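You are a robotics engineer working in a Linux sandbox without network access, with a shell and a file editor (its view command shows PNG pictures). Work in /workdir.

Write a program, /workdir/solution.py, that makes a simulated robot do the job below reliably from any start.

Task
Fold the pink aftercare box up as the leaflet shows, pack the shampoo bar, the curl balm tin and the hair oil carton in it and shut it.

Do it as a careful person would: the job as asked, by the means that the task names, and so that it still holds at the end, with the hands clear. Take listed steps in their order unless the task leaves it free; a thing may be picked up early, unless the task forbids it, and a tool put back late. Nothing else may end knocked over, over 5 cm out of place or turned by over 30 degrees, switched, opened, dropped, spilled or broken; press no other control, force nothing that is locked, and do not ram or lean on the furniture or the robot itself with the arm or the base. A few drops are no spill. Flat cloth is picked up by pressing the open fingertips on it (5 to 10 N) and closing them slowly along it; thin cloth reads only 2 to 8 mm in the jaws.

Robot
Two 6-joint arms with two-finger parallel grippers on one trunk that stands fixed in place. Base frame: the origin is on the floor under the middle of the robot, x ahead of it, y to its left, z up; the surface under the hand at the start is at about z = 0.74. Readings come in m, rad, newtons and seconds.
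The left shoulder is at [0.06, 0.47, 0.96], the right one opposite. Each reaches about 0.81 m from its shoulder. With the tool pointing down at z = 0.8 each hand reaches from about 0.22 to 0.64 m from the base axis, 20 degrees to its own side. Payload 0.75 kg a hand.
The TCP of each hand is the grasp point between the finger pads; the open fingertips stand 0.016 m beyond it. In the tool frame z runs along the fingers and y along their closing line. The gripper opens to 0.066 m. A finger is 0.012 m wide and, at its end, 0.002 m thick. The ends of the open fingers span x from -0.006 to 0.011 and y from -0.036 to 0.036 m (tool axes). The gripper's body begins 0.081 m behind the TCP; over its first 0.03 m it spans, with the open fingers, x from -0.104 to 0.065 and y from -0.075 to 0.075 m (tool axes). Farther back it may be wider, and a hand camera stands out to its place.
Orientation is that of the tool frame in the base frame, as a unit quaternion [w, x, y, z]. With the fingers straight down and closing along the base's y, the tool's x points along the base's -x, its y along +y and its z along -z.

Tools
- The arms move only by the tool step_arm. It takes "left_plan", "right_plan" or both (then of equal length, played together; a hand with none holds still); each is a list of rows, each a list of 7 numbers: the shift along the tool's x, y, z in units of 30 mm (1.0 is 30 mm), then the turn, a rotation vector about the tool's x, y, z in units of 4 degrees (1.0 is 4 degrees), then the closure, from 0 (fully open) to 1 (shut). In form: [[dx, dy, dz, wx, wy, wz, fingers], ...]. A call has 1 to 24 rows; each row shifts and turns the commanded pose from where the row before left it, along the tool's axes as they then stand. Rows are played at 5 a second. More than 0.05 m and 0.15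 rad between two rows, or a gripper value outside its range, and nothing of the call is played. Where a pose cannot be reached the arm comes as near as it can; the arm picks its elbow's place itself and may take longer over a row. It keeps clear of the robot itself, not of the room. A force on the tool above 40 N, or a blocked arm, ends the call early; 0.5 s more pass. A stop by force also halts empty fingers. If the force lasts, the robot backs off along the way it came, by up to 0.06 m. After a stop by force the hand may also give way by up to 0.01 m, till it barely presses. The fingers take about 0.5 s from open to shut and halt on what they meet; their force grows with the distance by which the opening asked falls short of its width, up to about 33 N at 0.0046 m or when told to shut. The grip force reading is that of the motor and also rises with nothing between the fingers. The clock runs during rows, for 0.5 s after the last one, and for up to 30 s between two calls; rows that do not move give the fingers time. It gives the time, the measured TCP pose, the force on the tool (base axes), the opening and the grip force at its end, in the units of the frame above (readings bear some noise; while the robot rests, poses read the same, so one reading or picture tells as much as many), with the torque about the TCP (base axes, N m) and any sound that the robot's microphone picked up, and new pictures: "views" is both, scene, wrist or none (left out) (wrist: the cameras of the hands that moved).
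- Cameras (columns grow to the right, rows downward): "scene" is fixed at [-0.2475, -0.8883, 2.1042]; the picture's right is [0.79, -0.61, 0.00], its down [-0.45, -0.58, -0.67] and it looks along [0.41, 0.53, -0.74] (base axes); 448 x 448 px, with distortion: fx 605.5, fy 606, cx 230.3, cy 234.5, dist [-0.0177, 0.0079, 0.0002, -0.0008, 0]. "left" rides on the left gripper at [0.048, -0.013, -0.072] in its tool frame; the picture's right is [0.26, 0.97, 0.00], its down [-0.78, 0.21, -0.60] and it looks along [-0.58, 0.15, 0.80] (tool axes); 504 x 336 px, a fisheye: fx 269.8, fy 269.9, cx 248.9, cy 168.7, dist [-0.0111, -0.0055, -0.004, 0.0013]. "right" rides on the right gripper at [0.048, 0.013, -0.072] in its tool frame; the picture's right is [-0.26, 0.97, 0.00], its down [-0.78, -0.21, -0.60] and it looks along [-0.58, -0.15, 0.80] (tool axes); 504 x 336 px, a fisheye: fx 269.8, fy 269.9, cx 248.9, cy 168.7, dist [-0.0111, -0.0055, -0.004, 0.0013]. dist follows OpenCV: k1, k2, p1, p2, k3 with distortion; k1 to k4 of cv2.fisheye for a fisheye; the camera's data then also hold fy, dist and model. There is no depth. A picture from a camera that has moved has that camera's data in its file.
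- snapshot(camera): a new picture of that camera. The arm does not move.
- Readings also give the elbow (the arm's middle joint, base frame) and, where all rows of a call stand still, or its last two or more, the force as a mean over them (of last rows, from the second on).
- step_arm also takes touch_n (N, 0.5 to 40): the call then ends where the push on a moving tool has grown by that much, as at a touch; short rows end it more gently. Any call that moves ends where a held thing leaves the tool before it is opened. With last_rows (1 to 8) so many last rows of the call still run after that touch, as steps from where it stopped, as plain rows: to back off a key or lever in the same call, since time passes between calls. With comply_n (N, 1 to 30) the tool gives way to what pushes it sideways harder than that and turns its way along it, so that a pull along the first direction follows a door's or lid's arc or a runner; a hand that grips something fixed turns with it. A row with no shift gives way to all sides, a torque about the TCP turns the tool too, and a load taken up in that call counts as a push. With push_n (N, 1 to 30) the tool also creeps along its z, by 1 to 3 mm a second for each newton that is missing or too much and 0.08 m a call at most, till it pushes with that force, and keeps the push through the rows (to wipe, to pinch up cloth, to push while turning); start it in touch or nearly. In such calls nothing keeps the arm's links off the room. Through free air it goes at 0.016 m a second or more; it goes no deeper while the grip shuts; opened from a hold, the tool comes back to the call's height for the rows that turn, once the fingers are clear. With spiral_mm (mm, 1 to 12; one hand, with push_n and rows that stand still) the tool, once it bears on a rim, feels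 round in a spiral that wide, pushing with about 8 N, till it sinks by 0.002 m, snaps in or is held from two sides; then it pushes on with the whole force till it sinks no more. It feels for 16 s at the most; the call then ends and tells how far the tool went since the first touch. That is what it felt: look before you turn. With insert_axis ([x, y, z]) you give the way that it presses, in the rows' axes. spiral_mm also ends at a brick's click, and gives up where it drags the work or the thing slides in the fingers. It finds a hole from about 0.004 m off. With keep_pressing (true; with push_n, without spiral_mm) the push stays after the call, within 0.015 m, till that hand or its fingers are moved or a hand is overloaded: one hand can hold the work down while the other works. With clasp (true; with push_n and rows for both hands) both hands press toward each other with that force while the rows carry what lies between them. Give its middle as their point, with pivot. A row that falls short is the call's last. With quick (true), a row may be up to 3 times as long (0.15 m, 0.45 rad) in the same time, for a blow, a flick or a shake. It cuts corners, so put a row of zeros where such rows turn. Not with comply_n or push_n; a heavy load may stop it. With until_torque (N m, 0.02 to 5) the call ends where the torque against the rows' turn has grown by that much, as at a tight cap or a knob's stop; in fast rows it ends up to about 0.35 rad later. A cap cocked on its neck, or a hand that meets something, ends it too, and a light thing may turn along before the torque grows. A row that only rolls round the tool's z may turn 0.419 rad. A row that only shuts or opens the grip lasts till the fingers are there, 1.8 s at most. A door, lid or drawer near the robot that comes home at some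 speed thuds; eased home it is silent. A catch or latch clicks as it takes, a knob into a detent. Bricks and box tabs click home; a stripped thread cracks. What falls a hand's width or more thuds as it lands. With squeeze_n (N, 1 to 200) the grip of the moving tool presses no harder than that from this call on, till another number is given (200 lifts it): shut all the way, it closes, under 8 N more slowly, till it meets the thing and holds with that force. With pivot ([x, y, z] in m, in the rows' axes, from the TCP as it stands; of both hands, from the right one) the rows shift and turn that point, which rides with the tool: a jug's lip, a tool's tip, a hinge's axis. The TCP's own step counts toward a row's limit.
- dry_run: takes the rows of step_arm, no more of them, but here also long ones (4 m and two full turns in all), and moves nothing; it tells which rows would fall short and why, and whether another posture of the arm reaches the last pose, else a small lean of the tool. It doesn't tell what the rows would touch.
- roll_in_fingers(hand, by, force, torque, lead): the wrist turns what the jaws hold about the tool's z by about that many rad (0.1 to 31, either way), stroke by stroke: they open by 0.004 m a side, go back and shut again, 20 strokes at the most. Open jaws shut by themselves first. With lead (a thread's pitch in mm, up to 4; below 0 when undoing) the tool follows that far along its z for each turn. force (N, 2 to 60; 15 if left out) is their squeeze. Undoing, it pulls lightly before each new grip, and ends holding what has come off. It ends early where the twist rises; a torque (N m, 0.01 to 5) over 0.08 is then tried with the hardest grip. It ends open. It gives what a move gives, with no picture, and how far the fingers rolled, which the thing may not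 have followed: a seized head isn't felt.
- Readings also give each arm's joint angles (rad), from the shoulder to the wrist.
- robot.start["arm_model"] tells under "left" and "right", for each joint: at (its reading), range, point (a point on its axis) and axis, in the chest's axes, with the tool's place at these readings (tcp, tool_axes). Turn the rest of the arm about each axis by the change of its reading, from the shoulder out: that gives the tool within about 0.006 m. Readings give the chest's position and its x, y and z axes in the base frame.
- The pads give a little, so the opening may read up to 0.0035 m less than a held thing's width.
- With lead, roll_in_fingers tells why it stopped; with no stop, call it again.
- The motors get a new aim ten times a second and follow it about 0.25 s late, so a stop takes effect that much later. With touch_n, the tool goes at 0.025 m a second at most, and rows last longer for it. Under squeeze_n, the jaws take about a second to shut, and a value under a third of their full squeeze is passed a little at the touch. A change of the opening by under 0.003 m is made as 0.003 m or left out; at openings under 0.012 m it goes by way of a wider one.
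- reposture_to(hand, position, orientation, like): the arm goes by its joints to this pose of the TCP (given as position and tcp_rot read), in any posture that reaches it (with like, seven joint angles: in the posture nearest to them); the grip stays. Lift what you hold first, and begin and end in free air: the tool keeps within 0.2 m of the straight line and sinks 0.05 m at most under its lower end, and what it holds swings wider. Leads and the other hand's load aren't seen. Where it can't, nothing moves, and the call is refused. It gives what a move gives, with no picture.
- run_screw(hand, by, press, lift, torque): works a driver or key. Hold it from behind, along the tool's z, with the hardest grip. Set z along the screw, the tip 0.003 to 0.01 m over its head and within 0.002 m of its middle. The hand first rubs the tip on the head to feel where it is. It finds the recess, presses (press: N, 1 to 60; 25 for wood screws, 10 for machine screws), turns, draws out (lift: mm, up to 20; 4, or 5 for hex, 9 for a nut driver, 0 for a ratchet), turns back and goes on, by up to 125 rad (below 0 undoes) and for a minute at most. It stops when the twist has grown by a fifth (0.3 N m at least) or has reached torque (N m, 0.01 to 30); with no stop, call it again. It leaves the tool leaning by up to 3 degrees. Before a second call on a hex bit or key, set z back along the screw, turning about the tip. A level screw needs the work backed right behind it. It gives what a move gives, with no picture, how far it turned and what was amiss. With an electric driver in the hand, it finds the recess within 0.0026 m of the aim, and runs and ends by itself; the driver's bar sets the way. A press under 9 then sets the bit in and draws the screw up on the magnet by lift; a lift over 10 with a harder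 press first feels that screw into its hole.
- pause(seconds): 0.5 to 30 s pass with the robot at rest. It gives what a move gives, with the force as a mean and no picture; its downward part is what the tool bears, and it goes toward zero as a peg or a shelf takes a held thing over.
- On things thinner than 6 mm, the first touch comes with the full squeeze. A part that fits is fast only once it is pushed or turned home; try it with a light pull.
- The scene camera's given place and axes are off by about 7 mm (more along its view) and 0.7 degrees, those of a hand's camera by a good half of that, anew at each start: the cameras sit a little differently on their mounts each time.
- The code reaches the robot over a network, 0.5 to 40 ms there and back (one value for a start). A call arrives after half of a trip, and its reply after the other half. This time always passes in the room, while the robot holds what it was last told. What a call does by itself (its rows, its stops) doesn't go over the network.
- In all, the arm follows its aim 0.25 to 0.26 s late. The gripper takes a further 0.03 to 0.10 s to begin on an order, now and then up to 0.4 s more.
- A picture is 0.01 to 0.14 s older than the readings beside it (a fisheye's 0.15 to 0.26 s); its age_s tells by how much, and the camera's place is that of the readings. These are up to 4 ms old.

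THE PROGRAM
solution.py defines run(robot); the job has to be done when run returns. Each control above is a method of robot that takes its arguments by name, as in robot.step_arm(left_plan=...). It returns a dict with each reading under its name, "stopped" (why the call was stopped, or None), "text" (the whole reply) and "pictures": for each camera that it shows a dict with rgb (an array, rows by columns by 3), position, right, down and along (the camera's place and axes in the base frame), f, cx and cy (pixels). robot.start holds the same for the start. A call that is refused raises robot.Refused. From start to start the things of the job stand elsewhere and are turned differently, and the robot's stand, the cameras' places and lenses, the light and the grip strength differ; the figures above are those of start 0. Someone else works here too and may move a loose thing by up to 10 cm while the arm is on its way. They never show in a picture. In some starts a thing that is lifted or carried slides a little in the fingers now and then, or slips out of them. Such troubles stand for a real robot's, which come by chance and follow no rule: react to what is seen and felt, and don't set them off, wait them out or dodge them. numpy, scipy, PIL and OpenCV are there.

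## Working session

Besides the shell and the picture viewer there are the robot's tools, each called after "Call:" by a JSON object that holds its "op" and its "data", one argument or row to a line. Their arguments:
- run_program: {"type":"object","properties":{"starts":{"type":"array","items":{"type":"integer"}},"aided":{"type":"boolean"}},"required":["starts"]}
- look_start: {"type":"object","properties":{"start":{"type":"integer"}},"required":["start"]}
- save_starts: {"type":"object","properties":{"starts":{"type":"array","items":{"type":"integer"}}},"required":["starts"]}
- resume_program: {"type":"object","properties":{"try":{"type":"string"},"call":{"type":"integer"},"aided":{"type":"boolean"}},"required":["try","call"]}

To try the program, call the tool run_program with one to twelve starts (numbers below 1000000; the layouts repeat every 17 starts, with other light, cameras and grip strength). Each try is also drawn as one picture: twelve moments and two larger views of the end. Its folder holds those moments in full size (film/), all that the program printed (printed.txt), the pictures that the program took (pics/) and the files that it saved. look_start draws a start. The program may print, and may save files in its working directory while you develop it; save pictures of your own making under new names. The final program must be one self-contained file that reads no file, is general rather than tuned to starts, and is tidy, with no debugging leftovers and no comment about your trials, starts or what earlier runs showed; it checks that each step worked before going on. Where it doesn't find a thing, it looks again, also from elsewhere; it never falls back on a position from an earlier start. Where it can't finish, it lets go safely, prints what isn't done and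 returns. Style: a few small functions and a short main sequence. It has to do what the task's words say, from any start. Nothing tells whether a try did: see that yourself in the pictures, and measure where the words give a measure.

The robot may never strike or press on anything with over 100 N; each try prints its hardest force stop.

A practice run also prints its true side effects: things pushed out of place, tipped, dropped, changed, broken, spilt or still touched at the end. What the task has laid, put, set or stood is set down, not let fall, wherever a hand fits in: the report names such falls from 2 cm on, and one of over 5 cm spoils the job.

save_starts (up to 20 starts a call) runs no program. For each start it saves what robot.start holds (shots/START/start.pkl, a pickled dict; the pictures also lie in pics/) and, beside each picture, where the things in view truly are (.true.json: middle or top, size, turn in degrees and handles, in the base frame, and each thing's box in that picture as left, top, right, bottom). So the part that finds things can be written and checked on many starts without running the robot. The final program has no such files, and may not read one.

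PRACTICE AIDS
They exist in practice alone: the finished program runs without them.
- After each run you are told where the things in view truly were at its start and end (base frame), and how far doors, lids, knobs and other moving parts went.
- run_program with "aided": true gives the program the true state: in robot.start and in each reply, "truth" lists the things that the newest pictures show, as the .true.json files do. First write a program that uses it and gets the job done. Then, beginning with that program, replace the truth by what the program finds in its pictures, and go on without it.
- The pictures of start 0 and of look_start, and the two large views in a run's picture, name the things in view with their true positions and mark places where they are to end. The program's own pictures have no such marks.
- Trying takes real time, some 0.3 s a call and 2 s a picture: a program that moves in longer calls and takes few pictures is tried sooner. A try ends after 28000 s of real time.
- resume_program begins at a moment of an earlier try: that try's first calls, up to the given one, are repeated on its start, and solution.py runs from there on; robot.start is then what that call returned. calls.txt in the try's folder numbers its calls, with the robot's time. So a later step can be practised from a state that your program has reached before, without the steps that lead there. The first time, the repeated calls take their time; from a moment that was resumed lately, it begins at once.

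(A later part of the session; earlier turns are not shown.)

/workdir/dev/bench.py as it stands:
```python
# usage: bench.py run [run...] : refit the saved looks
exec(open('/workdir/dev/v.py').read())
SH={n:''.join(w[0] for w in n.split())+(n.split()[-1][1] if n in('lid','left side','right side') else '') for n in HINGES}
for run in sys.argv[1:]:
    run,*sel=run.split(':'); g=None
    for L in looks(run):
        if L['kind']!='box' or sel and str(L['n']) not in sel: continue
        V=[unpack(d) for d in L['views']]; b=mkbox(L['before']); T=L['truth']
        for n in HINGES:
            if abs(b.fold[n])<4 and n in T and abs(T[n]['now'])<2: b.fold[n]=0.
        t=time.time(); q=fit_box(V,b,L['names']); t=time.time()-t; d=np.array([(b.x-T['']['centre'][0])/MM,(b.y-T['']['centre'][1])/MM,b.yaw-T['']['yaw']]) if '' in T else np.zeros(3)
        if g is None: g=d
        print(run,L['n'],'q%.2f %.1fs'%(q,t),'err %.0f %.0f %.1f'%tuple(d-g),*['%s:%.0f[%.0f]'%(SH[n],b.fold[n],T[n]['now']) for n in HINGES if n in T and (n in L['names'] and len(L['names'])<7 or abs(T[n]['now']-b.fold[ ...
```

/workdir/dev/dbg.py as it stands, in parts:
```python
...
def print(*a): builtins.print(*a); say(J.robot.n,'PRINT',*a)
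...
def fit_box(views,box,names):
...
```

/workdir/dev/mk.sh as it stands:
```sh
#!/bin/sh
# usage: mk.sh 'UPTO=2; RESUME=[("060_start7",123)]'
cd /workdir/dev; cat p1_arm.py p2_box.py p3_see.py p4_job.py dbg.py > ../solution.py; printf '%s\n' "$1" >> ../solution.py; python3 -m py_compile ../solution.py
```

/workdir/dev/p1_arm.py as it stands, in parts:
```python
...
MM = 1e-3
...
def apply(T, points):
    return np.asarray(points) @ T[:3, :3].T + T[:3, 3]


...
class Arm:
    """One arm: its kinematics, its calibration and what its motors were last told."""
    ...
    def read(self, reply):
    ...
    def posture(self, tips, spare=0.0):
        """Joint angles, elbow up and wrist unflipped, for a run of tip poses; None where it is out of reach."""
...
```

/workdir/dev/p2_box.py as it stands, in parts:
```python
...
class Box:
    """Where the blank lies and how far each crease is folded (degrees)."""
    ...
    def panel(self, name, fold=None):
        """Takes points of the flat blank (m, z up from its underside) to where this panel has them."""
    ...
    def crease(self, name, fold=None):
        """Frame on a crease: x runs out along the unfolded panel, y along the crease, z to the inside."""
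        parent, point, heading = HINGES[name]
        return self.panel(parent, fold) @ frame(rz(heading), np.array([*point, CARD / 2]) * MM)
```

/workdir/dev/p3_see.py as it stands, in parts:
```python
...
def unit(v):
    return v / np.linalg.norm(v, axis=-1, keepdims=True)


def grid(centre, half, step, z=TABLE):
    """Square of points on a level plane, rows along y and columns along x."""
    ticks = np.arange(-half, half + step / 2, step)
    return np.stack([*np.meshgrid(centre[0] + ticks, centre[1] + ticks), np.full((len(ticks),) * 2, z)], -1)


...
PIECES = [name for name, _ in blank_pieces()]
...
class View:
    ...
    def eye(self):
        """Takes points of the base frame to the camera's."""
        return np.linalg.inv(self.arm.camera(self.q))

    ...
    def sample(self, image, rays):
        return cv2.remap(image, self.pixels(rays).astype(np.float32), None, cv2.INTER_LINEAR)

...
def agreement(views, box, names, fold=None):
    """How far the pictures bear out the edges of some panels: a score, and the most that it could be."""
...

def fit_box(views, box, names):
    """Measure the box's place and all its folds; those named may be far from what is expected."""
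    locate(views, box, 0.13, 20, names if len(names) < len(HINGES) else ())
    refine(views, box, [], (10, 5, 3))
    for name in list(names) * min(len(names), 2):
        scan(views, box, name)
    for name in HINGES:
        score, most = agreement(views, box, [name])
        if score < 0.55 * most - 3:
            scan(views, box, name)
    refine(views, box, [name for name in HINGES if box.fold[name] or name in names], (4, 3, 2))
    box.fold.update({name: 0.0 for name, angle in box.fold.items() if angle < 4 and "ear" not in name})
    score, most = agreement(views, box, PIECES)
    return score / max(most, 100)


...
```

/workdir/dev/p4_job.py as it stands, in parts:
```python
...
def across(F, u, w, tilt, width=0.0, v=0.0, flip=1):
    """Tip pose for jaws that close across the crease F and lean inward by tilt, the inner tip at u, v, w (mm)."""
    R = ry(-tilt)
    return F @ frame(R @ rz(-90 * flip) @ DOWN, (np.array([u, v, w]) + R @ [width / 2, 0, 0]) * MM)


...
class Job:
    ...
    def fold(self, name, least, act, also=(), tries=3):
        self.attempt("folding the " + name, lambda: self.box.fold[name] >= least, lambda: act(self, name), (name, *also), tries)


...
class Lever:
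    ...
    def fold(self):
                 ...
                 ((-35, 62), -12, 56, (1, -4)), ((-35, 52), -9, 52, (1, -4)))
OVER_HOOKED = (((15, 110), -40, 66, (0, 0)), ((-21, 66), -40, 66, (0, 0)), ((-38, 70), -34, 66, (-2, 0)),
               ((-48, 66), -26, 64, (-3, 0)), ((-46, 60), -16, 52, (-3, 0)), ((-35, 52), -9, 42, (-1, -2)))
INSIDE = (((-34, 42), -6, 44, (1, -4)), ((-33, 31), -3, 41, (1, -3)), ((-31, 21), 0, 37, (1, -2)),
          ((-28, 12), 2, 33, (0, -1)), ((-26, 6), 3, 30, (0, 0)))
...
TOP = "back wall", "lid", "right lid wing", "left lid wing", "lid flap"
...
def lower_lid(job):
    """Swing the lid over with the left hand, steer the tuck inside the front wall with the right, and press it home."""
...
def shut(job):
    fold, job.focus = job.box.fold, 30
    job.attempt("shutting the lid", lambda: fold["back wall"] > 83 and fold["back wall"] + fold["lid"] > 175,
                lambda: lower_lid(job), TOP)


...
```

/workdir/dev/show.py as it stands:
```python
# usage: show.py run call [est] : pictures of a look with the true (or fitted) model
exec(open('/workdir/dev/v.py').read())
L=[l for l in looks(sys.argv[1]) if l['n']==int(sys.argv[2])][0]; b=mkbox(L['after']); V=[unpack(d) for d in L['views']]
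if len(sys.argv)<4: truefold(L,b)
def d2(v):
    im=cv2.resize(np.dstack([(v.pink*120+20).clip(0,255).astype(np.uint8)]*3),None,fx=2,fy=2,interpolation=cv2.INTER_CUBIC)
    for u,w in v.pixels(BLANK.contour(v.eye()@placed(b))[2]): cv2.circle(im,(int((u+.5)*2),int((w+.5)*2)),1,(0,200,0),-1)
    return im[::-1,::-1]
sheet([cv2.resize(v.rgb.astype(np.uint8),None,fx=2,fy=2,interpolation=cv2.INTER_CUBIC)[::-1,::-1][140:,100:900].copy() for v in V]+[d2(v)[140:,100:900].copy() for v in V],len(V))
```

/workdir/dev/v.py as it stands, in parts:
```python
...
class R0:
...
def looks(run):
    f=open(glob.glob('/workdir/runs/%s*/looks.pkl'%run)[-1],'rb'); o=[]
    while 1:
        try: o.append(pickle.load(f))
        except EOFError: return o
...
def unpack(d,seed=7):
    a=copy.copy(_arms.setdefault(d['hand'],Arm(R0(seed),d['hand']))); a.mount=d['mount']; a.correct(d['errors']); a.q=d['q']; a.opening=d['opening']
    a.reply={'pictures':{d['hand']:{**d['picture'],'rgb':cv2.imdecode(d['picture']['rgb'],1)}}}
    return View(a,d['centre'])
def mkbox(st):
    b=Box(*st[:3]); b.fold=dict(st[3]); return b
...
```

```bash
cd /workdir/runs && cut -c1-190 069_start1/log.txt; cd ../dev; ./mk.sh 'UPTO=3; RESUME=[("067_start8",545)]'
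```

```text
601 STAGE fold_lid t0 real 1035
  607 l under -3,226,32 e-3,1,-1 w 65.9 g 0.1 F-3,0,4 (369 80 9 y2 t7) rsi:89 lsi:89 rfe:90 lfe:90 fw:90 wt:82 iw:98 li:-2 rlw:91 llw:90 lf:72
  610 l raised 0,23,190 e0,2,-1 w 65.9 g 0.0 F-4,5,1 (369 79 1 y2 t0) li:13
617 LOOK t1093 q0.91 (368 76 1) err -2 -1 -1.1 wt:78[82] bw:35 li:0 rlw:91 llw:90 lf:73 peak 11
626 LOOK t1112 q0.93 (368 76 1) err -2 -1 -1.1 wt:78[81] peak 6
626 STAGE pack t1112 real 1087
628 GOOD shampoo bar box frame -91 -407 114 true -94 -408 z13 114 tilt 0
630 GOOD shampoo bar box frame -94 -403 114 true -94 -408 z13 114 tilt 0
  633 r at -94,-403,13 e-0,1,0 w 65.9 g 0.0 F0,-1,2 (369 79 0 y2 t0) rbe:90 lbe:90 bw:35 li:0
  634 r gripped -95,-403,12 e-1,1,-1 w 47.7 g 8.1 F0,-0,3 (369 79 0 y2 t0)
  639 r put -28,-24,10 e-1,-0,-2 w 47.7 g 7.0 F-1,-3,4 (369 79 0 y2 t0)
  644 r glance 0.90 of 160 err -2 -2 -0.7
644 GOOD shampoo bar box frame -25 -25 90 true -28 -30 z12 91 tilt 0
   ring 0.50 0.21
647 GOOD curl balm tin box frame -26 -380 178 true -21 -381 z13 102 tilt 0
   ring 0.66 0.25
649 GOOD curl balm tin box frame -21 -382 178 true -21 -381 z13 102 tilt 0
  652 r at -23,-381,13 e-2,2,-0 w 65.5 g 0.1 F-2,-1,2 (369 79 0 y2 t0)
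  653 r gripped -23,-382,12 e-1,1,-1 w 48.8 g 7.0 F-2,-1,2 (369 79 0 y2 t0)
  658 r put -23,39,10 e-1,-1,-2 w 48.8 g 7.2 F-3,-7,5 (369 79 0 y2 t0)
  663 r glance 0.75 of 163 err -3 -3 -0.3
   ring 0.71 0.25
663 GOOD curl balm tin box frame -24 39 178 true -22 38 z12 93 tilt 0
666 GOOD hair oil carton box frame 48 -353 106 true 50 -355 z13 107 tilt 0
668 GOOD hair oil carton box frame 46 -352 106 true 50 -355 z13 107 tilt 0
  671 r at 46,-352,12 e-1,1,-1 w 51.8 g 0.0 F-3,-2,3 (366 79 0 y2 t0)
  672 r gripped 47,-351,12 e0,2,-1 w 0.0 g 0.0 F-3,-0,2 (366 79 0 y2 t0)
672 PRINT packing the hair oil carton - it is not between the fingers
679 GOOD hair oil carton box frame -19 -369 102 true -18 -373 z13 103 tilt 0
682 GOOD hair oil carton box frame -21 -368 102 true -18 -373 z13 103 tilt 0
  685 r at -23,-368,13 e-1,1,-0 w 52.2 g 0.1 F-2,-0,2 (366 79 0 y2 t0)
  686 r gripped -21,-368,12 e1,1,-1 w 27.4 g 6.4 F0,-1,2 (366 79 0 y2 t0)
  691 r put 40,1,10 e-1,-1,-2 w 27.4 g 6.1 F-6,-5,5 (366 79 0 y2 t0)
  696 r glance 0.80 of 159 err -2 -2 -0.9
696 GOOD hair oil carton box frame 39 -1 87 true 37 -4 z12 90 tilt 0
703 LOOK t1250 q0.94 (366 74 2) err -2 -2 -1.3 wt:77[81] peak 12
703 STAGE shut t1250 real 1190
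  705 r glance 0.82 of 99 by -0 -2 
  709 r holds -18,-72,52 e-2,1,-2 w 0.0 g 25.7 F-0,-1,7 (368 78 0 y3 t0)
  712 l over -11,-16,128 e1,-0,3 w 40.0 g 0.1 F0,0,2 (368 78 0 y3 t0) li:51
  715 r pushed -14,-51,110 e2,-0,0 w 0.0 g 25.6 F-3,-6,2 (368 78 0 y3 t0) bw:90 lf:100
  716 l both -11,-23,108 e1,0,2 w 33.7 g 0.0 F-3,4,3 (368 78 0 y3 t0) bw:88 li:66 lf:104
  716 r both -18,-55,88 e-2,3,1 w 0.0 g 25.9 F1,-1,2 (368 78 0 y3 t0)
  717 l both -10,-26,94 e2,1,3 w 27.8 g 0.1 F-2,4,3 (368 79 0 y3 t0) li:76 lf:100
  717 r both -17,-59,70 e-1,3,1 w 0.0 g 25.3 F1,-0,2 (368 79 0 y3 t0)
  718 l both -10,-28,83 e2,0,3 w 24.4 g 0.1 F-1,4,2 (368 80 0 y3 t0) li:82 lf:98
  718 r both -17,-59,55 e-1,2,0 w 0.0 g 25.4 F1,-1,1 (368 80 0 y3 t0)
  722 l pressed -11,-30,58 e1,1,-3 w 23.7 g 0.0 F0,-1,8 (367 83 0 y2 t0) li:94 lf:85
730 LOOK t1293 q0.72 (366 78 2) err -1 -3 -0.4 wt:77[81] bw:85[88] li:87[95] rlw:90 llw:96[90] lf:66[85] peak 11
  732 r glance 0.99 of 30 by -1 1 
  735 r holds -20,-73,50 e-4,-0,-4 w 0.0 g 26.2 F-3,-4,8 (366 83 0 y2 t0)
  738 l over -11,-16,125 e1,-0,1 w 40.3 g 0.0 F0,-0,2 (366 83 0 y2 t0)
  741 r pushed -18,-47,112 e-2,4,2 w 0.0 g 25.6 F-4,-5,1 (366 83 0 y2 t0)
  742 l both -12,-23,107 e0,0,1 w 33.3 g 0.2 F-3,2,3 (366 83 0 y2 t0)
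  742 r both -20,-53,88 e-4,5,1 w 0.0 g 25.7 F-0,-1,2 (366 83 0 y2 t0)
  743 l both -11,-28,93 e1,-1,1 w 27.4 g 0.1 F-2,2,3 (366 83 0 y2 t0)
  743 r both -19,-56,70 e-3,5,2 w 0.0 g 25.4 F1,1,2 (366 83 0 y2 t0)
  744 l both -10,-28,82 e2,-0,2 w 24.4 g 0.0 F-2,2,1 (366 83 0 y2 t0)
  744 r both -20,-57,55 e-4,4,1 w 0.0 g 25.8 F-1,-1,2 (366 83 0 y2 t0)
  748 l pressed -12,-30,58 e0,1,-3 w 23.7 g 0.1 F2,-1,7 (366 83 0 y2 t0)
756 LOOK t1338 q0.88 (366 77 2) err -0 -4 -0.6 wt:76[81] bw:84[88] li:95 rlw:71[90] llw:97[90] lf:56[85] peak 12
```

```bash
cd /workdir/dev; python3 show.py 069 730
```

```text
(no output)
```

View /tmp/a.png

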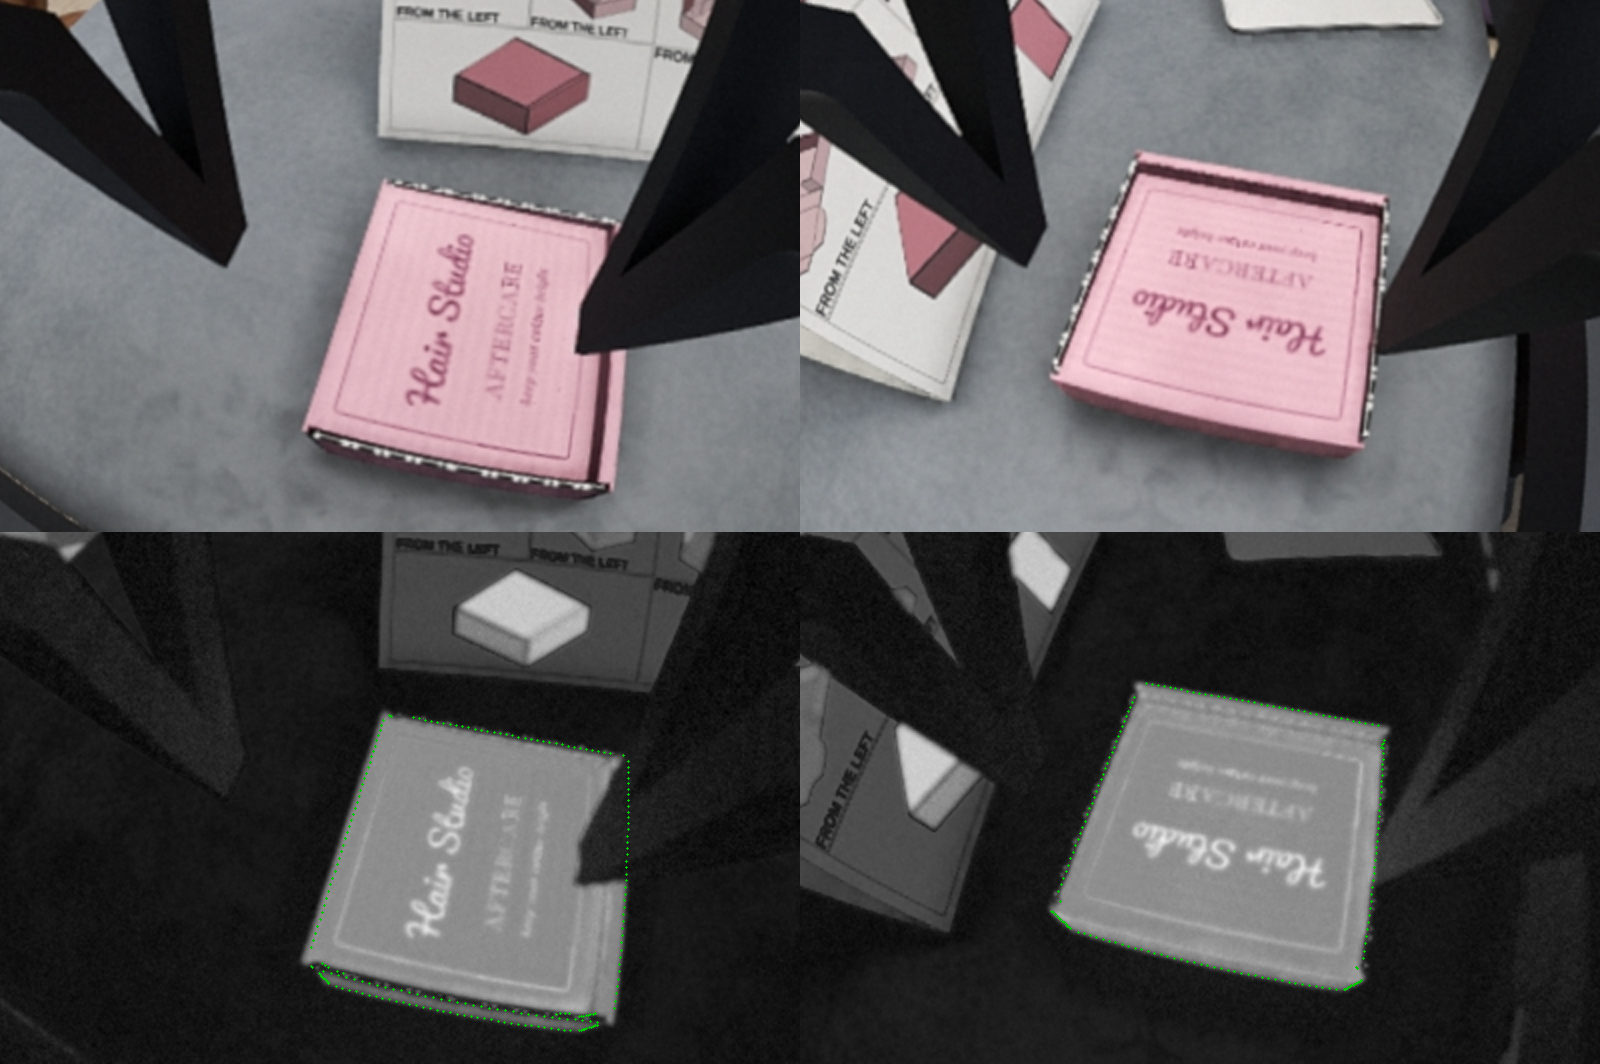

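```bash
cd /workdir/dev; cat > /tmp/g.py <<'E'
exec(open('/workdir/dev/v.py').read())
def match(V,b,name,angles):
    out=[]
    x,y=np.meshgrid(np.arange(-60,61,1.),np.arange(150,262,1.)); P=np.stack([x,y,0*x],-1)*MM
    for a in angles:
        I=[];K=1
        for v in V:
            r=apply(v.eye()@b.panel(name,{name:a}),P); g=v.sample(v.rgb[...,1].copy(),r); K=K*(v.sample(v.known,r)>.9)
            I.append(cv2.GaussianBlur(g,(0,0),1.5)-cv2.GaussianBlur(g,(0,0),5))
        out.append(np.corrcoef(I[0][K>0],I[1][K>0])[0,1])
    return np.array(out)
for run in ('069','064'):
  for L in looks(run):
    if L['kind']=='box' and L['before'][3]['lid']>60:
        V=[unpack(d) for d in L['views']]; T=L['truth']; print(run,L['n'],'true',T['back wall']['now'],T['lid']['now'])
        for names in (['lid'],[],['back wall','lid']):
            b=mkbox(L['before']); q=fit_box(V,b,names); print('  ',names,round(q,2),{k:round(b.fold[k]) for k in ('back wall','lid','lid flap','left lid wing')})
        b.fold['back wall']=88; A=np.arange(70,104,2); print(dict(zip(A.tolist(),match(V,b,'lid',A).round(2).tolist())))
E
python3 /tmp/g.py
```

```text
069 730 true 87.6 95.0
   ['lid'] 0.71 {'back wall': 85, 'lid': 87, 'lid flap': 90, 'left lid wing': 96}
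   [] 0.72 {'back wall': 85, 'lid': 87, 'lid flap': 90, 'left lid wing': 94}
   ['back wall', 'lid'] 0.72 {'back wall': 85, 'lid': 87, 'lid flap': 90, 'left lid wing': 96}
{70: -0.05, 72: -0.1, 74: -0.11, 76: -0.07, 78: -0.01, 80: -0.0, 82: -0.02, 84: 0.02, 86: 0.1, 88: 0.17, 90: 0.35, 92: 0.72, 94: 0.93, 96: 0.92, 98: 0.71, 100: 0.42, 102: 0.2}
069 756 true 87.6 95.0
   ['lid'] 0.75 {'back wall': 84, 'lid': 87, 'lid flap': 90, 'left lid wing': 94}
   [] 0.79 {'back wall': 84, 'lid': 92, 'lid flap': 90, 'left lid wing': 91}
   ['back wall', 'lid'] 0.75 {'back wall': 84, 'lid': 88, 'lid flap': 90, 'left lid wing': 94}
{70: -0.05, 72: -0.04, 74: -0.03, 76: 0.0, 78: 0.02, 80: -0.03, 82: -0.11, 84: -0.06, 86: 0.15, 88: 0.29, 90: 0.46, 92: 0.8, 94: 0.94, 96: 0.86, 98: 0.61, 100: 0.33, 102: 0.14}
064 662 true 87.9 94.6
   ['lid'] 0.75 {'back wall': 86, 'lid': 86, 'lid flap': 90, 'left lid wing': 95}
   [] 0.87 {'back wall': 86, 'lid': 94, 'lid flap': 90, 'left lid wing': 91}
   ['back wall', 'lid'] 0.75 {'back wall': 86, 'lid': 86, 'lid flap': 90, 'left lid wing': 95}
{70: 0.03, 72: -0.0, 74: -0.09, 76: -0.14, 78: -0.13, 80: -0.08, 82: -0.01, 84: 0.06, 86: 0.13, 88: 0.15, 90: 0.32, 92: 0.67, 94: 0.91, 96: 0.94, 98: 0.74, 100: 0.45, 102: 0.21}
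```

```bash
cd /workdir/dev && python3 - <<'E'
def rep(a,b,n=1):
    global s
    assert s.count(a)>=1,a
    s=s.replace(a,b)
s=open('p3_see.py').read()
rep('''def fit_box(views''','''def print_match(views, box, angle):
    """How well the print on the lid's top coincides in two pictures if the lid stands at an angle."""
    points, prints, known = grid((0, 0.2), 0.06, MM, 0), [], 1
    for view in views:
        rays = apply(view.eye() @ box.panel("lid", {"lid": angle}), points)
        green, known = view.sample(view.rgb, rays)[..., 1], known * (view.sample(view.known, rays) > 0.9)
        prints.append(cv2.GaussianBlur(green, (0, 0), 1.5) - cv2.GaussianBlur(green, (0, 0), 5))
    first, second = [unit((picture * known).ravel() + 1e-6) for picture in prints]
    return first @ second


def fit_box(views''')
rep('''    score, most = agreement(views, box, PIECES)
    return score / max(most, 100)''','''    if box.fold["lid"] > 60:
        box.fold["lid"] = max(range(50, 104), key=lambda angle: print_match(views, box, angle))
    score, most = agreement(views, box, PIECES)
    return score / max(most, 100)''')
open('p3_see.py','w').write(s)
s=open('p4_job.py').read()
rep('''fold["back wall"] > 83 and fold["back wall"] + fold["lid"] > 175''','''fold["back wall"] > 80 and fold["back wall"] + fold["lid"] > 177''')
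rep('''lambda: lower_lid(job), TOP)''','''lambda: lower_lid(job), TOP[:2])''')
open('p4_job.py','w').write(s)
E
python3 bench.py 069:730:756 064:662; ./mk.sh 'UPTO=3; RESUME=[("067_start8",545)]'
```

```text
069 730 q0.78 4.7s err 0 0 0.0 wt:77[81] bw:85[88] li:98[95] rlw:90[90] llw:96[90] lf:66[85]
069 756 q0.81 4.5s err 0 -1 -0.2 wt:76[81] bw:84[88] li:98[95] rlw:71[90] llw:97[90] lf:56[85]
064 662 q0.83 4.4s err 0 0 0.0 wt:78[81] bw:86[88] li:97[95] rlw:70[88] llw:99[90] lf:48[85]
```

Call:
{"op": "resume_program", "data": {
  "try": "067_start8",
  "call": 545,
  "aided": true
}}

```text
start 8: the program ran to its end; ended at 985 s after 46 calls; force stops 0; side effects: none; picture: runs/070_start8/film.png
truly, at the start (base frame, m): pink aftercare box middle [0.477, 0.137, 0.741], turned 24.0 degrees; shampoo bar middle [0.512, -0.22, 0.754], turned 86.0 degrees; pink aftercare box inside top [0.476, 0.139, 0.743], turned 24.0 degrees; curl balm tin middle [0.435, -0.209, 0.754], turned 74.0 degrees; hair oil carton middle [0.362, -0.199, 0.754], turned 79.0 degrees; goods tray middle [0.438, -0.21, 0.745], turned 82.0 degrees; pink aftercare box left side middle [0.38, 0.093, 0.741], turned to -0.0 degrees (shut 90.0, open 0.0); pink aftercare box left back ear middle [0.339, 0.185, 0.741], turned to 0.0 degrees (shut 90.0, open 0.0); pink aftercare box left front ear middle [0.423, 0.0, 0.741], turned to -0.0 degrees (shut 90.0, open 0.0); pink aftercare box back wall middle [0.435, 0.229, 0.741], turned to -0.0 degrees (shut 90.0, open 0.0); pink aftercare box front wall middle [0.519, 0.045, 0.741], turned to -0.0 degrees (shut 90.0, open 0.0); pink aftercare box left lid wing middle [0.307, 0.28, 0.741], turned to 0.0 degrees (shut 90.0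, open 0.0); pink aftercare box wall top middle [0.53, 0.02, 0.741], turned to -0.0 degrees (shut 90.0, open 0.0); pink aftercare box inner wall middle [0.542, -0.005, 0.741], turned to 0.0 degrees (shut 90.0, open 0.0); pink aftercare box lid middle [0.395, 0.317, 0.741], turned to 0.0 degrees (shut 90.0, open 0.0); pink aftercare box right side middle [0.574, 0.181, 0.741], turned to -0.0 degrees (shut 90.0, open 0.0)
truly, at the end (base frame, m): pink aftercare box middle [0.375, 0.081, 0.742], turned -1.0 degrees; shampoo bar middle [0.512, -0.22, 0.754], turned 86.0 degrees; pink aftercare box inside top [0.375, 0.083, 0.743], turned -1.0 degrees; curl balm tin middle [0.435, -0.209, 0.754], turned 74.0 degrees; hair oil carton middle [0.362, -0.199, 0.754], turned 79.0 degrees; pink aftercare box lid flap middle [0.38, 0.37, 0.742], turned to 0.0 degrees (shut 90.0, open 0.0); pink aftercare box lid middle [0.378, 0.279, 0.742], turned to -0.0 degrees (shut 90.0, open 0.0); pink aftercare box left lid wing middle [0.283, 0.283, 0.742], turned to 0.3 degrees (shut 90.0, open 0.0); pink aftercare box right lid wing middle [0.474, 0.28, 0.742], turned to 0.2 degrees (shut 90.0, open 0.0); pink aftercare box left back ear middle [0.32, 0.155, 0.769], turned to 90.4 degrees (shut 90.0, open 0.0); pink aftercare box back wall middle [0.377, 0.183, 0.742], turned to 0.0 degrees (shut 90.0, open 0.0); pink aftercare box right back ear middle [0.434, 0.153, 0.769], turned to 90.2 degrees (shut 90.0, open 0.0); goods tray middle [0.438, -0.21, 0.745], turned 82.0 degrees; pink aftercare box left side middle [0.291, 0.083, 0.766], turned to 83.6 degrees (shut 90.0, open 0.0); pink aftercare box right side middle [0.46, 0.08, 0.766], turned to 83.3 degrees (shut 90.0, open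 0.0); pink aftercare box inner wall middle [0.374, -0.002, 0.793], turned to 62.2 degrees (shut 90.0, open 0.0)
truly, parts that move: pink aftercare box left side turns from 90 (shut) to 0 (open) degrees: -0 at the start, -0 to 90 on the way, 83.6 at the end; pink aftercare box left back ear turns from 90 (shut) to 0 (open) degrees: 0 at the start, 0 to 90.7 on the way, 90.4 at the end; pink aftercare box left front ear turns from 90 (shut) to 0 (open) degrees: -0 at the start, -0 to 96 on the way, 87 at the end; pink aftercare box back wall turns from 90 (shut) to 0 (open) degrees: -0 at the start, -0.2 to 0.4 on the way, 0 at the end; pink aftercare box front wall turns from 90 (shut) to 0 (open) degrees: -0 at the start, -0 to 90.8 on the way, 50.6 at the end; pink aftercare box left lid wing turns from 90 (shut) to 0 (open) degrees: 0 at the start, 0 to 0.3 on the way, 0.3 at the end; pink aftercare box wall top turns from 90 (shut) to 0 (open) degrees: -0 at the start, -0 to 97.3 on the way, 51.6 at the end; pink aftercare box inner wall turns from 90 (shut) to 0 (open) degrees: 0 at the start, 0 to 110.9 on the way, 62.2 at the end
rolling the front wall in - the right hand does not reach
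rolling the front wall in - the right hand does not reach
rolling the front wall in - the right hand does not reach
Not done: rolling the front wall in
```

```bash
cd /workdir/runs && cut -c1-190 070_start8/log.txt | head -60
```

```text
545 STAGE fold_front t0 real 217
  547 l glance 0.60 of 94 by -0 1 
  550 l holds 1,47,3 e1,1,-1 w 0.0 g 19.4 F2,-2,15 (377 71 0 y-1 t0) rsi:83 lsi:84 rfe:88 rbe:90 lfe:87 lbe:90 fw:51 wt:52 iw:62
550 PRINT rolling the front wall in - the right hand does not reach
559 LOOK t940 q0.90 (369 74 -1) err 1 1 0.2 lsi:83 fw:50 wt:55[52] peak 15
  561 l glance 0.63 of 92 by -0 -1 
  564 l holds 1,46,3 e1,0,-1 w 0.0 g 20.1 F0,1,15 (376 75 0 y-1 t0)
564 PRINT rolling the front wall in - the right hand does not reach
573 LOOK t960 q0.91 (369 77 -1) err 0 1 0.1 rsi:83 lsi:83 fw:50 wt:55[52] peak 15
  575 l glance 0.66 of 97 by -1 0 
  578 l holds 0,46,3 e0,-0,-1 w 0.0 g 20.0 F-1,-1,15 (376 78 0 y-1 t0)
578 PRINT rolling the front wall in - the right hand does not reach
587 LOOK t980 q0.93 (368 80 -1) err 1 0 0.1 rsi:83 fw:50 wt:56[52] peak 15
587 PRINT Not done: rolling the front wall in
```

```bash
cd /workdir/dev; cat > /tmp/g.py <<'E'
exec(open('/workdir/dev/v.py').read()); exec(open('/workdir/dev/p4_job.py').read())
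a=Arm(R0(8),'right'); print(a.range)
for y in (.075,.11):
  F=Box(.372,y,0).crease('front wall')
  for p,t,w in (((115,90),-22,30),((15,110),-40,66),((-21,66),-40,66),((-21,66),-32,66),((-21,66),-26,66),((-38,70),-34,66),((-25,6),0,30),((-8,8),-13,10)):
    T=across(F,*p,t,w,-50,1); r=a.posture([T]); print(y,p,t,None if r is None else r[0].round(2))
E
python3 /tmp/g.py
```

```text
[[-3.054  3.054]
 [-1.815  1.222]
 [ 0.035  3.107]
 [-3.054  3.054]
 [-1.833  2.199]
 [-3.054  3.054]]
0.075 (115, 90) -22 [ 0.79  0.3   2.02  0.49  0.6  -2.73]
0.075 (15, 110) -40 None
0.075 (-21, 66) -40 [0.9  0.59 1.82 1.25 0.43 2.94]
0.075 (-21, 66) -32 [ 0.93  0.58  1.74  0.77  0.47 -2.85]
0.075 (-21, 66) -26 [ 0.96  0.59  1.67  0.5   0.56 -2.57]
0.075 (-38, 70) -34 [ 0.95  0.61  1.7   0.81  0.47 -2.86]
0.075 (-25, 6) 0 [ 1.08  0.92  1.11 -0.    1.11 -2.07]
0.075 (-8, 8) -13 [ 1.02  0.77  1.42  0.17  0.76 -2.23]
0.11 (115, 90) -22 [ 0.85  0.36  1.91  0.44  0.62 -2.62]
0.11 (15, 110) -40 None
0.11 (-21, 66) -40 None
0.11 (-21, 66) -32 [ 0.98  0.65  1.6   0.66  0.5  -2.69]
0.11 (-21, 66) -26 [ 1.    0.66  1.52  0.43  0.61 -2.45]
0.11 (-38, 70) -34 [ 0.99  0.68  1.56  0.7   0.5  -2.71]
0.11 (-25, 6) 0 [ 1.1   1.05  0.84 -0.    1.25 -2.04]
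0.11 (-8, 8) -13 [ 1.06  0.87  1.23  0.15  0.85 -2.17]
```

```bash
cd /workdir/dev && python3 - <<'E'
s=open('p4_job.py').read()
a=s.index('OVER_HOOKED = '); b=s.index('INSIDE = ')
s=s[:a]+'''OVER_HOOKED = (((2, 107), -30, 66, (0, 0)), ((-26, 59), -30, 66, (0, 0)), ((-38, 63), -28, 66, (-2, 0)),
               ((-48, 66), -24, 64, (-3, 0)), ((-46, 62), -16, 52, (-3, 0)), ((-35, 52), -9, 42, (-1, -2)))
'''+s[b:]
open('p4_job.py','w').write(s)
E
./mk.sh 'UPTO=3; RESUME=[("067_start8",545)]'
```

```text
(no output)
```

Call:
{"op": "resume_program", "data": {
  "try": "067_start8",
  "call": 545,
  "aided": true
}}

```text
start 8: the program ran to its end; ended at 979 s after 39 calls; force stops 0; side effects: none; picture: runs/071_start8/film.png
truly, at the start (base frame, m): pink aftercare box middle [0.477, 0.137, 0.741], turned 24.0 degrees; shampoo bar middle [0.512, -0.22, 0.754], turned 86.0 degrees; pink aftercare box inside top [0.476, 0.139, 0.743], turned 24.0 degrees; curl balm tin middle [0.435, -0.209, 0.754], turned 74.0 degrees; hair oil carton middle [0.362, -0.199, 0.754], turned 79.0 degrees; goods tray middle [0.438, -0.21, 0.745], turned 82.0 degrees; pink aftercare box left side middle [0.38, 0.093, 0.741], turned to -0.0 degrees (shut 90.0, open 0.0); pink aftercare box left back ear middle [0.339, 0.185, 0.741], turned to 0.0 degrees (shut 90.0, open 0.0); pink aftercare box left front ear middle [0.423, 0.0, 0.741], turned to -0.0 degrees (shut 90.0, open 0.0); pink aftercare box back wall middle [0.435, 0.229, 0.741], turned to -0.0 degrees (shut 90.0, open 0.0); pink aftercare box front wall middle [0.519, 0.045, 0.741], turned to -0.0 degrees (shut 90.0, open 0.0); pink aftercare box left lid wing middle [0.307, 0.28, 0.741],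 turned to 0.0 degrees (shut 90.0, open 0.0); pink aftercare box wall top middle [0.53, 0.02, 0.741], turned to -0.0 degrees (shut 90.0, open 0.0); pink aftercare box inner wall middle [0.542, -0.005, 0.741], turned to 0.0 degrees (shut 90.0, open 0.0); pink aftercare box lid middle [0.395, 0.317, 0.741], turned to 0.0 degrees (shut 90.0, open 0.0); pink aftercare box right side middle [0.574, 0.181, 0.741], turned to -0.0 degrees (shut 90.0, open 0.0)
truly, at the end (base frame, m): pink aftercare box middle [0.373, 0.074, 0.742], turned 1.0 degrees; shampoo bar middle [0.512, -0.22, 0.754], turned 86.0 degrees; pink aftercare box inside top [0.373, 0.076, 0.743], turned 1.0 degrees; curl balm tin middle [0.435, -0.209, 0.754], turned 74.0 degrees; hair oil carton middle [0.362, -0.199, 0.754], turned 79.0 degrees; pink aftercare box lid flap middle [0.369, 0.363, 0.742], turned to 0.0 degrees (shut 90.0, open 0.0); pink aftercare box lid middle [0.37, 0.271, 0.741], turned to 0.0 degrees (shut 90.0, open 0.0); pink aftercare box left lid wing middle [0.275, 0.273, 0.742], turned to 0.3 degrees (shut 90.0, open 0.0); pink aftercare box right lid wing middle [0.466, 0.276, 0.742], turned to 0.2 degrees (shut 90.0, open 0.0); pink aftercare box left back ear middle [0.317, 0.146, 0.766], turned to 90.4 degrees (shut 90.0, open 0.0); pink aftercare box back wall middle [0.371, 0.175, 0.742], turned to -0.0 degrees (shut 90.0, open 0.0); goods tray middle [0.438, -0.21, 0.745], turned 82.0 degrees; pink aftercare box right back ear middle [0.426, 0.148, 0.766], turned to 90.2 degrees (shut 90.0, open 0.0); pink aftercare box left side middle [0.291, 0.073, 0.766], turned to 89.1 degrees (shut 90.0, open 0.0); pink aftercare box right side middle [0.455, 0.075, 0.766], turned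 to 89.1 degrees (shut 90.0, open 0.0); pink aftercare box wall top middle [0.374, 0.001, 0.791], turned to 85.8 degrees (shut 90.0, open 0.0)
truly, parts that move: pink aftercare box left side turns from 90 (shut) to 0 (open) degrees: -0 at the start, -0 to 89.1 on the way, 89.1 at the end; pink aftercare box left back ear turns from 90 (shut) to 0 (open) degrees: 0 at the start, 0 to 90.4 on the way, 90.4 at the end; pink aftercare box left front ear turns from 90 (shut) to 0 (open) degrees: -0 at the start, -0 to 90 on the way, 89.6 at the end; pink aftercare box back wall turns from 90 (shut) to 0 (open) degrees: -0 at the start, -0 to 0.4 on the way, -0 at the end; pink aftercare box front wall turns from 90 (shut) to 0 (open) degrees: -0 at the start, -0 to 90.5 on the way, 89.4 at the end; pink aftercare box left lid wing turns from 90 (shut) to 0 (open) degrees: 0 at the start, 0 to 0.3 on the way, 0.3 at the end; pink aftercare box wall top turns from 90 (shut) to 0 (open) degrees: -0 at the start, -0 to 87.1 on the way, 85.8 at the end; pink aftercare box inner wall turns from 90 (shut) to 0 (open) degrees: 0 at the start, 0 to 110.9 on the way, 93.4 at the end
```

```bash
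cd /workdir/runs && cut -c1-190 071_start8/log.txt | head -60
```

```text
545 STAGE fold_front t0 real 1
  547 l glance 0.60 of 94 by -1 0 
  550 l holds 1,46,3 e1,0,-1 w 0.0 g 18.9 F3,-3,13 (377 71 0 y-1 t0) rsi:83 lsi:84 rfe:88 rbe:90 lfe:87 lbe:90 fw:51 wt:52 iw:62
  554 r curl -38 63 -50,-66,50 e0,2,1 w 65.9 g 0.0 F-3,-5,1 (377 71 0 y-1 t0) fw:61 wt:50 iw:60
  555 r curl -48 66 -51,-56,55 e-1,2,0 w 65.9 g 0.0 F-2,-6,-1 (377 72 0 y-1 t0) rfe:97 fw:77 wt:47 iw:58
  556 r curl -46 62 -52,-54,55 e-2,2,-1 w 52.1 g 0.6 F-3,-8,-1 (377 72 0 y-1 t0) rfe:101 lfe:90 fw:87
  557 r curl -35 52 -51,-63,49 e-1,-1,-2 w 41.8 g 1.1 F-4,-7,3 (377 72 0 y-1 t0) rfe:88 fw:80 iw:61
  558 r curl -34 42 -52,-65,38 e-2,-1,-3 w 45.6 g 1.7 F-2,-2,4 (377 72 0 y-1 t0) rsi:86 lsi:86 fw:83 wt:43 iw:79
  559 r curl -33 31 -52,-67,27 e-2,-3,-5 w 40.0 g 0.7 F-4,-7,2 (377 72 0 y-1 t0) rsi:88 lsi:88 fw:86 wt:59 iw:84
  560 r curl -31 21 -51,-67,19 e-1,-3,-3 w 37.3 g 0.4 F-4,-6,1 (377 72 0 y-1 t0) wt:66
  561 r curl -28 12 -52,-65,13 e-2,-0,-1 w 34.3 g 0.4 F-2,-5,2 (377 72 0 y-1 t0) wt:69 iw:86
  562 r curl -26 6 -52,-63,9 e-2,2,1 w 29.7 g 0.3 F-4,-7,2 (377 72 0 y-1 t0) fw:88 wt:71
  563 r rub (3,) -52,-70,8 e-2,3,-1 w 8.4 g 24.7 F6,14,-6 (377 74 1 y-1 t0) rfe:90 fw:90 wt:69 iw:111
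  568 l press 59,-71,54 e-1,-0,-1 w 0.0 g 19.4 F4,-3,20 (377 71 1 y0 t0)
  569 r rub (-4, 4) -50,-73,8 e-0,-0,-1 w 8.6 g 24.8 F-4,-7,-1 (377 71 1 y0 t0) wt:78 iw:103
  570 l press 59,-70,53 e-1,0,-2 w 0.0 g 18.8 F4,-4,27 (377 70 1 y0 t0)
571 KEY heard click, click
  571 r rub (-4, 4) -50,-74,7 e-0,-1,-3 w 8.6 g 25.2 F-3,-8,1 (377 70 1 y0 t0) wt:87 iw:94
  573 r off -52,-50,78 e-2,1,-3 w 65.9 g 0.1 F1,1,-3 (373 74 1 y1 t0)
580 LOOK t974 q0.94 (365 72 1) err -0 -0 -0.3 fw:89 wt:79[86] iw:99[93] peak 28
```

```bash
cd /workdir/dev
./mk.sh ''; for f in p1_arm p2_box p3_see p4_job; do cp $f.py bak/${f}_072.py; done
```

```text
(no output)
```

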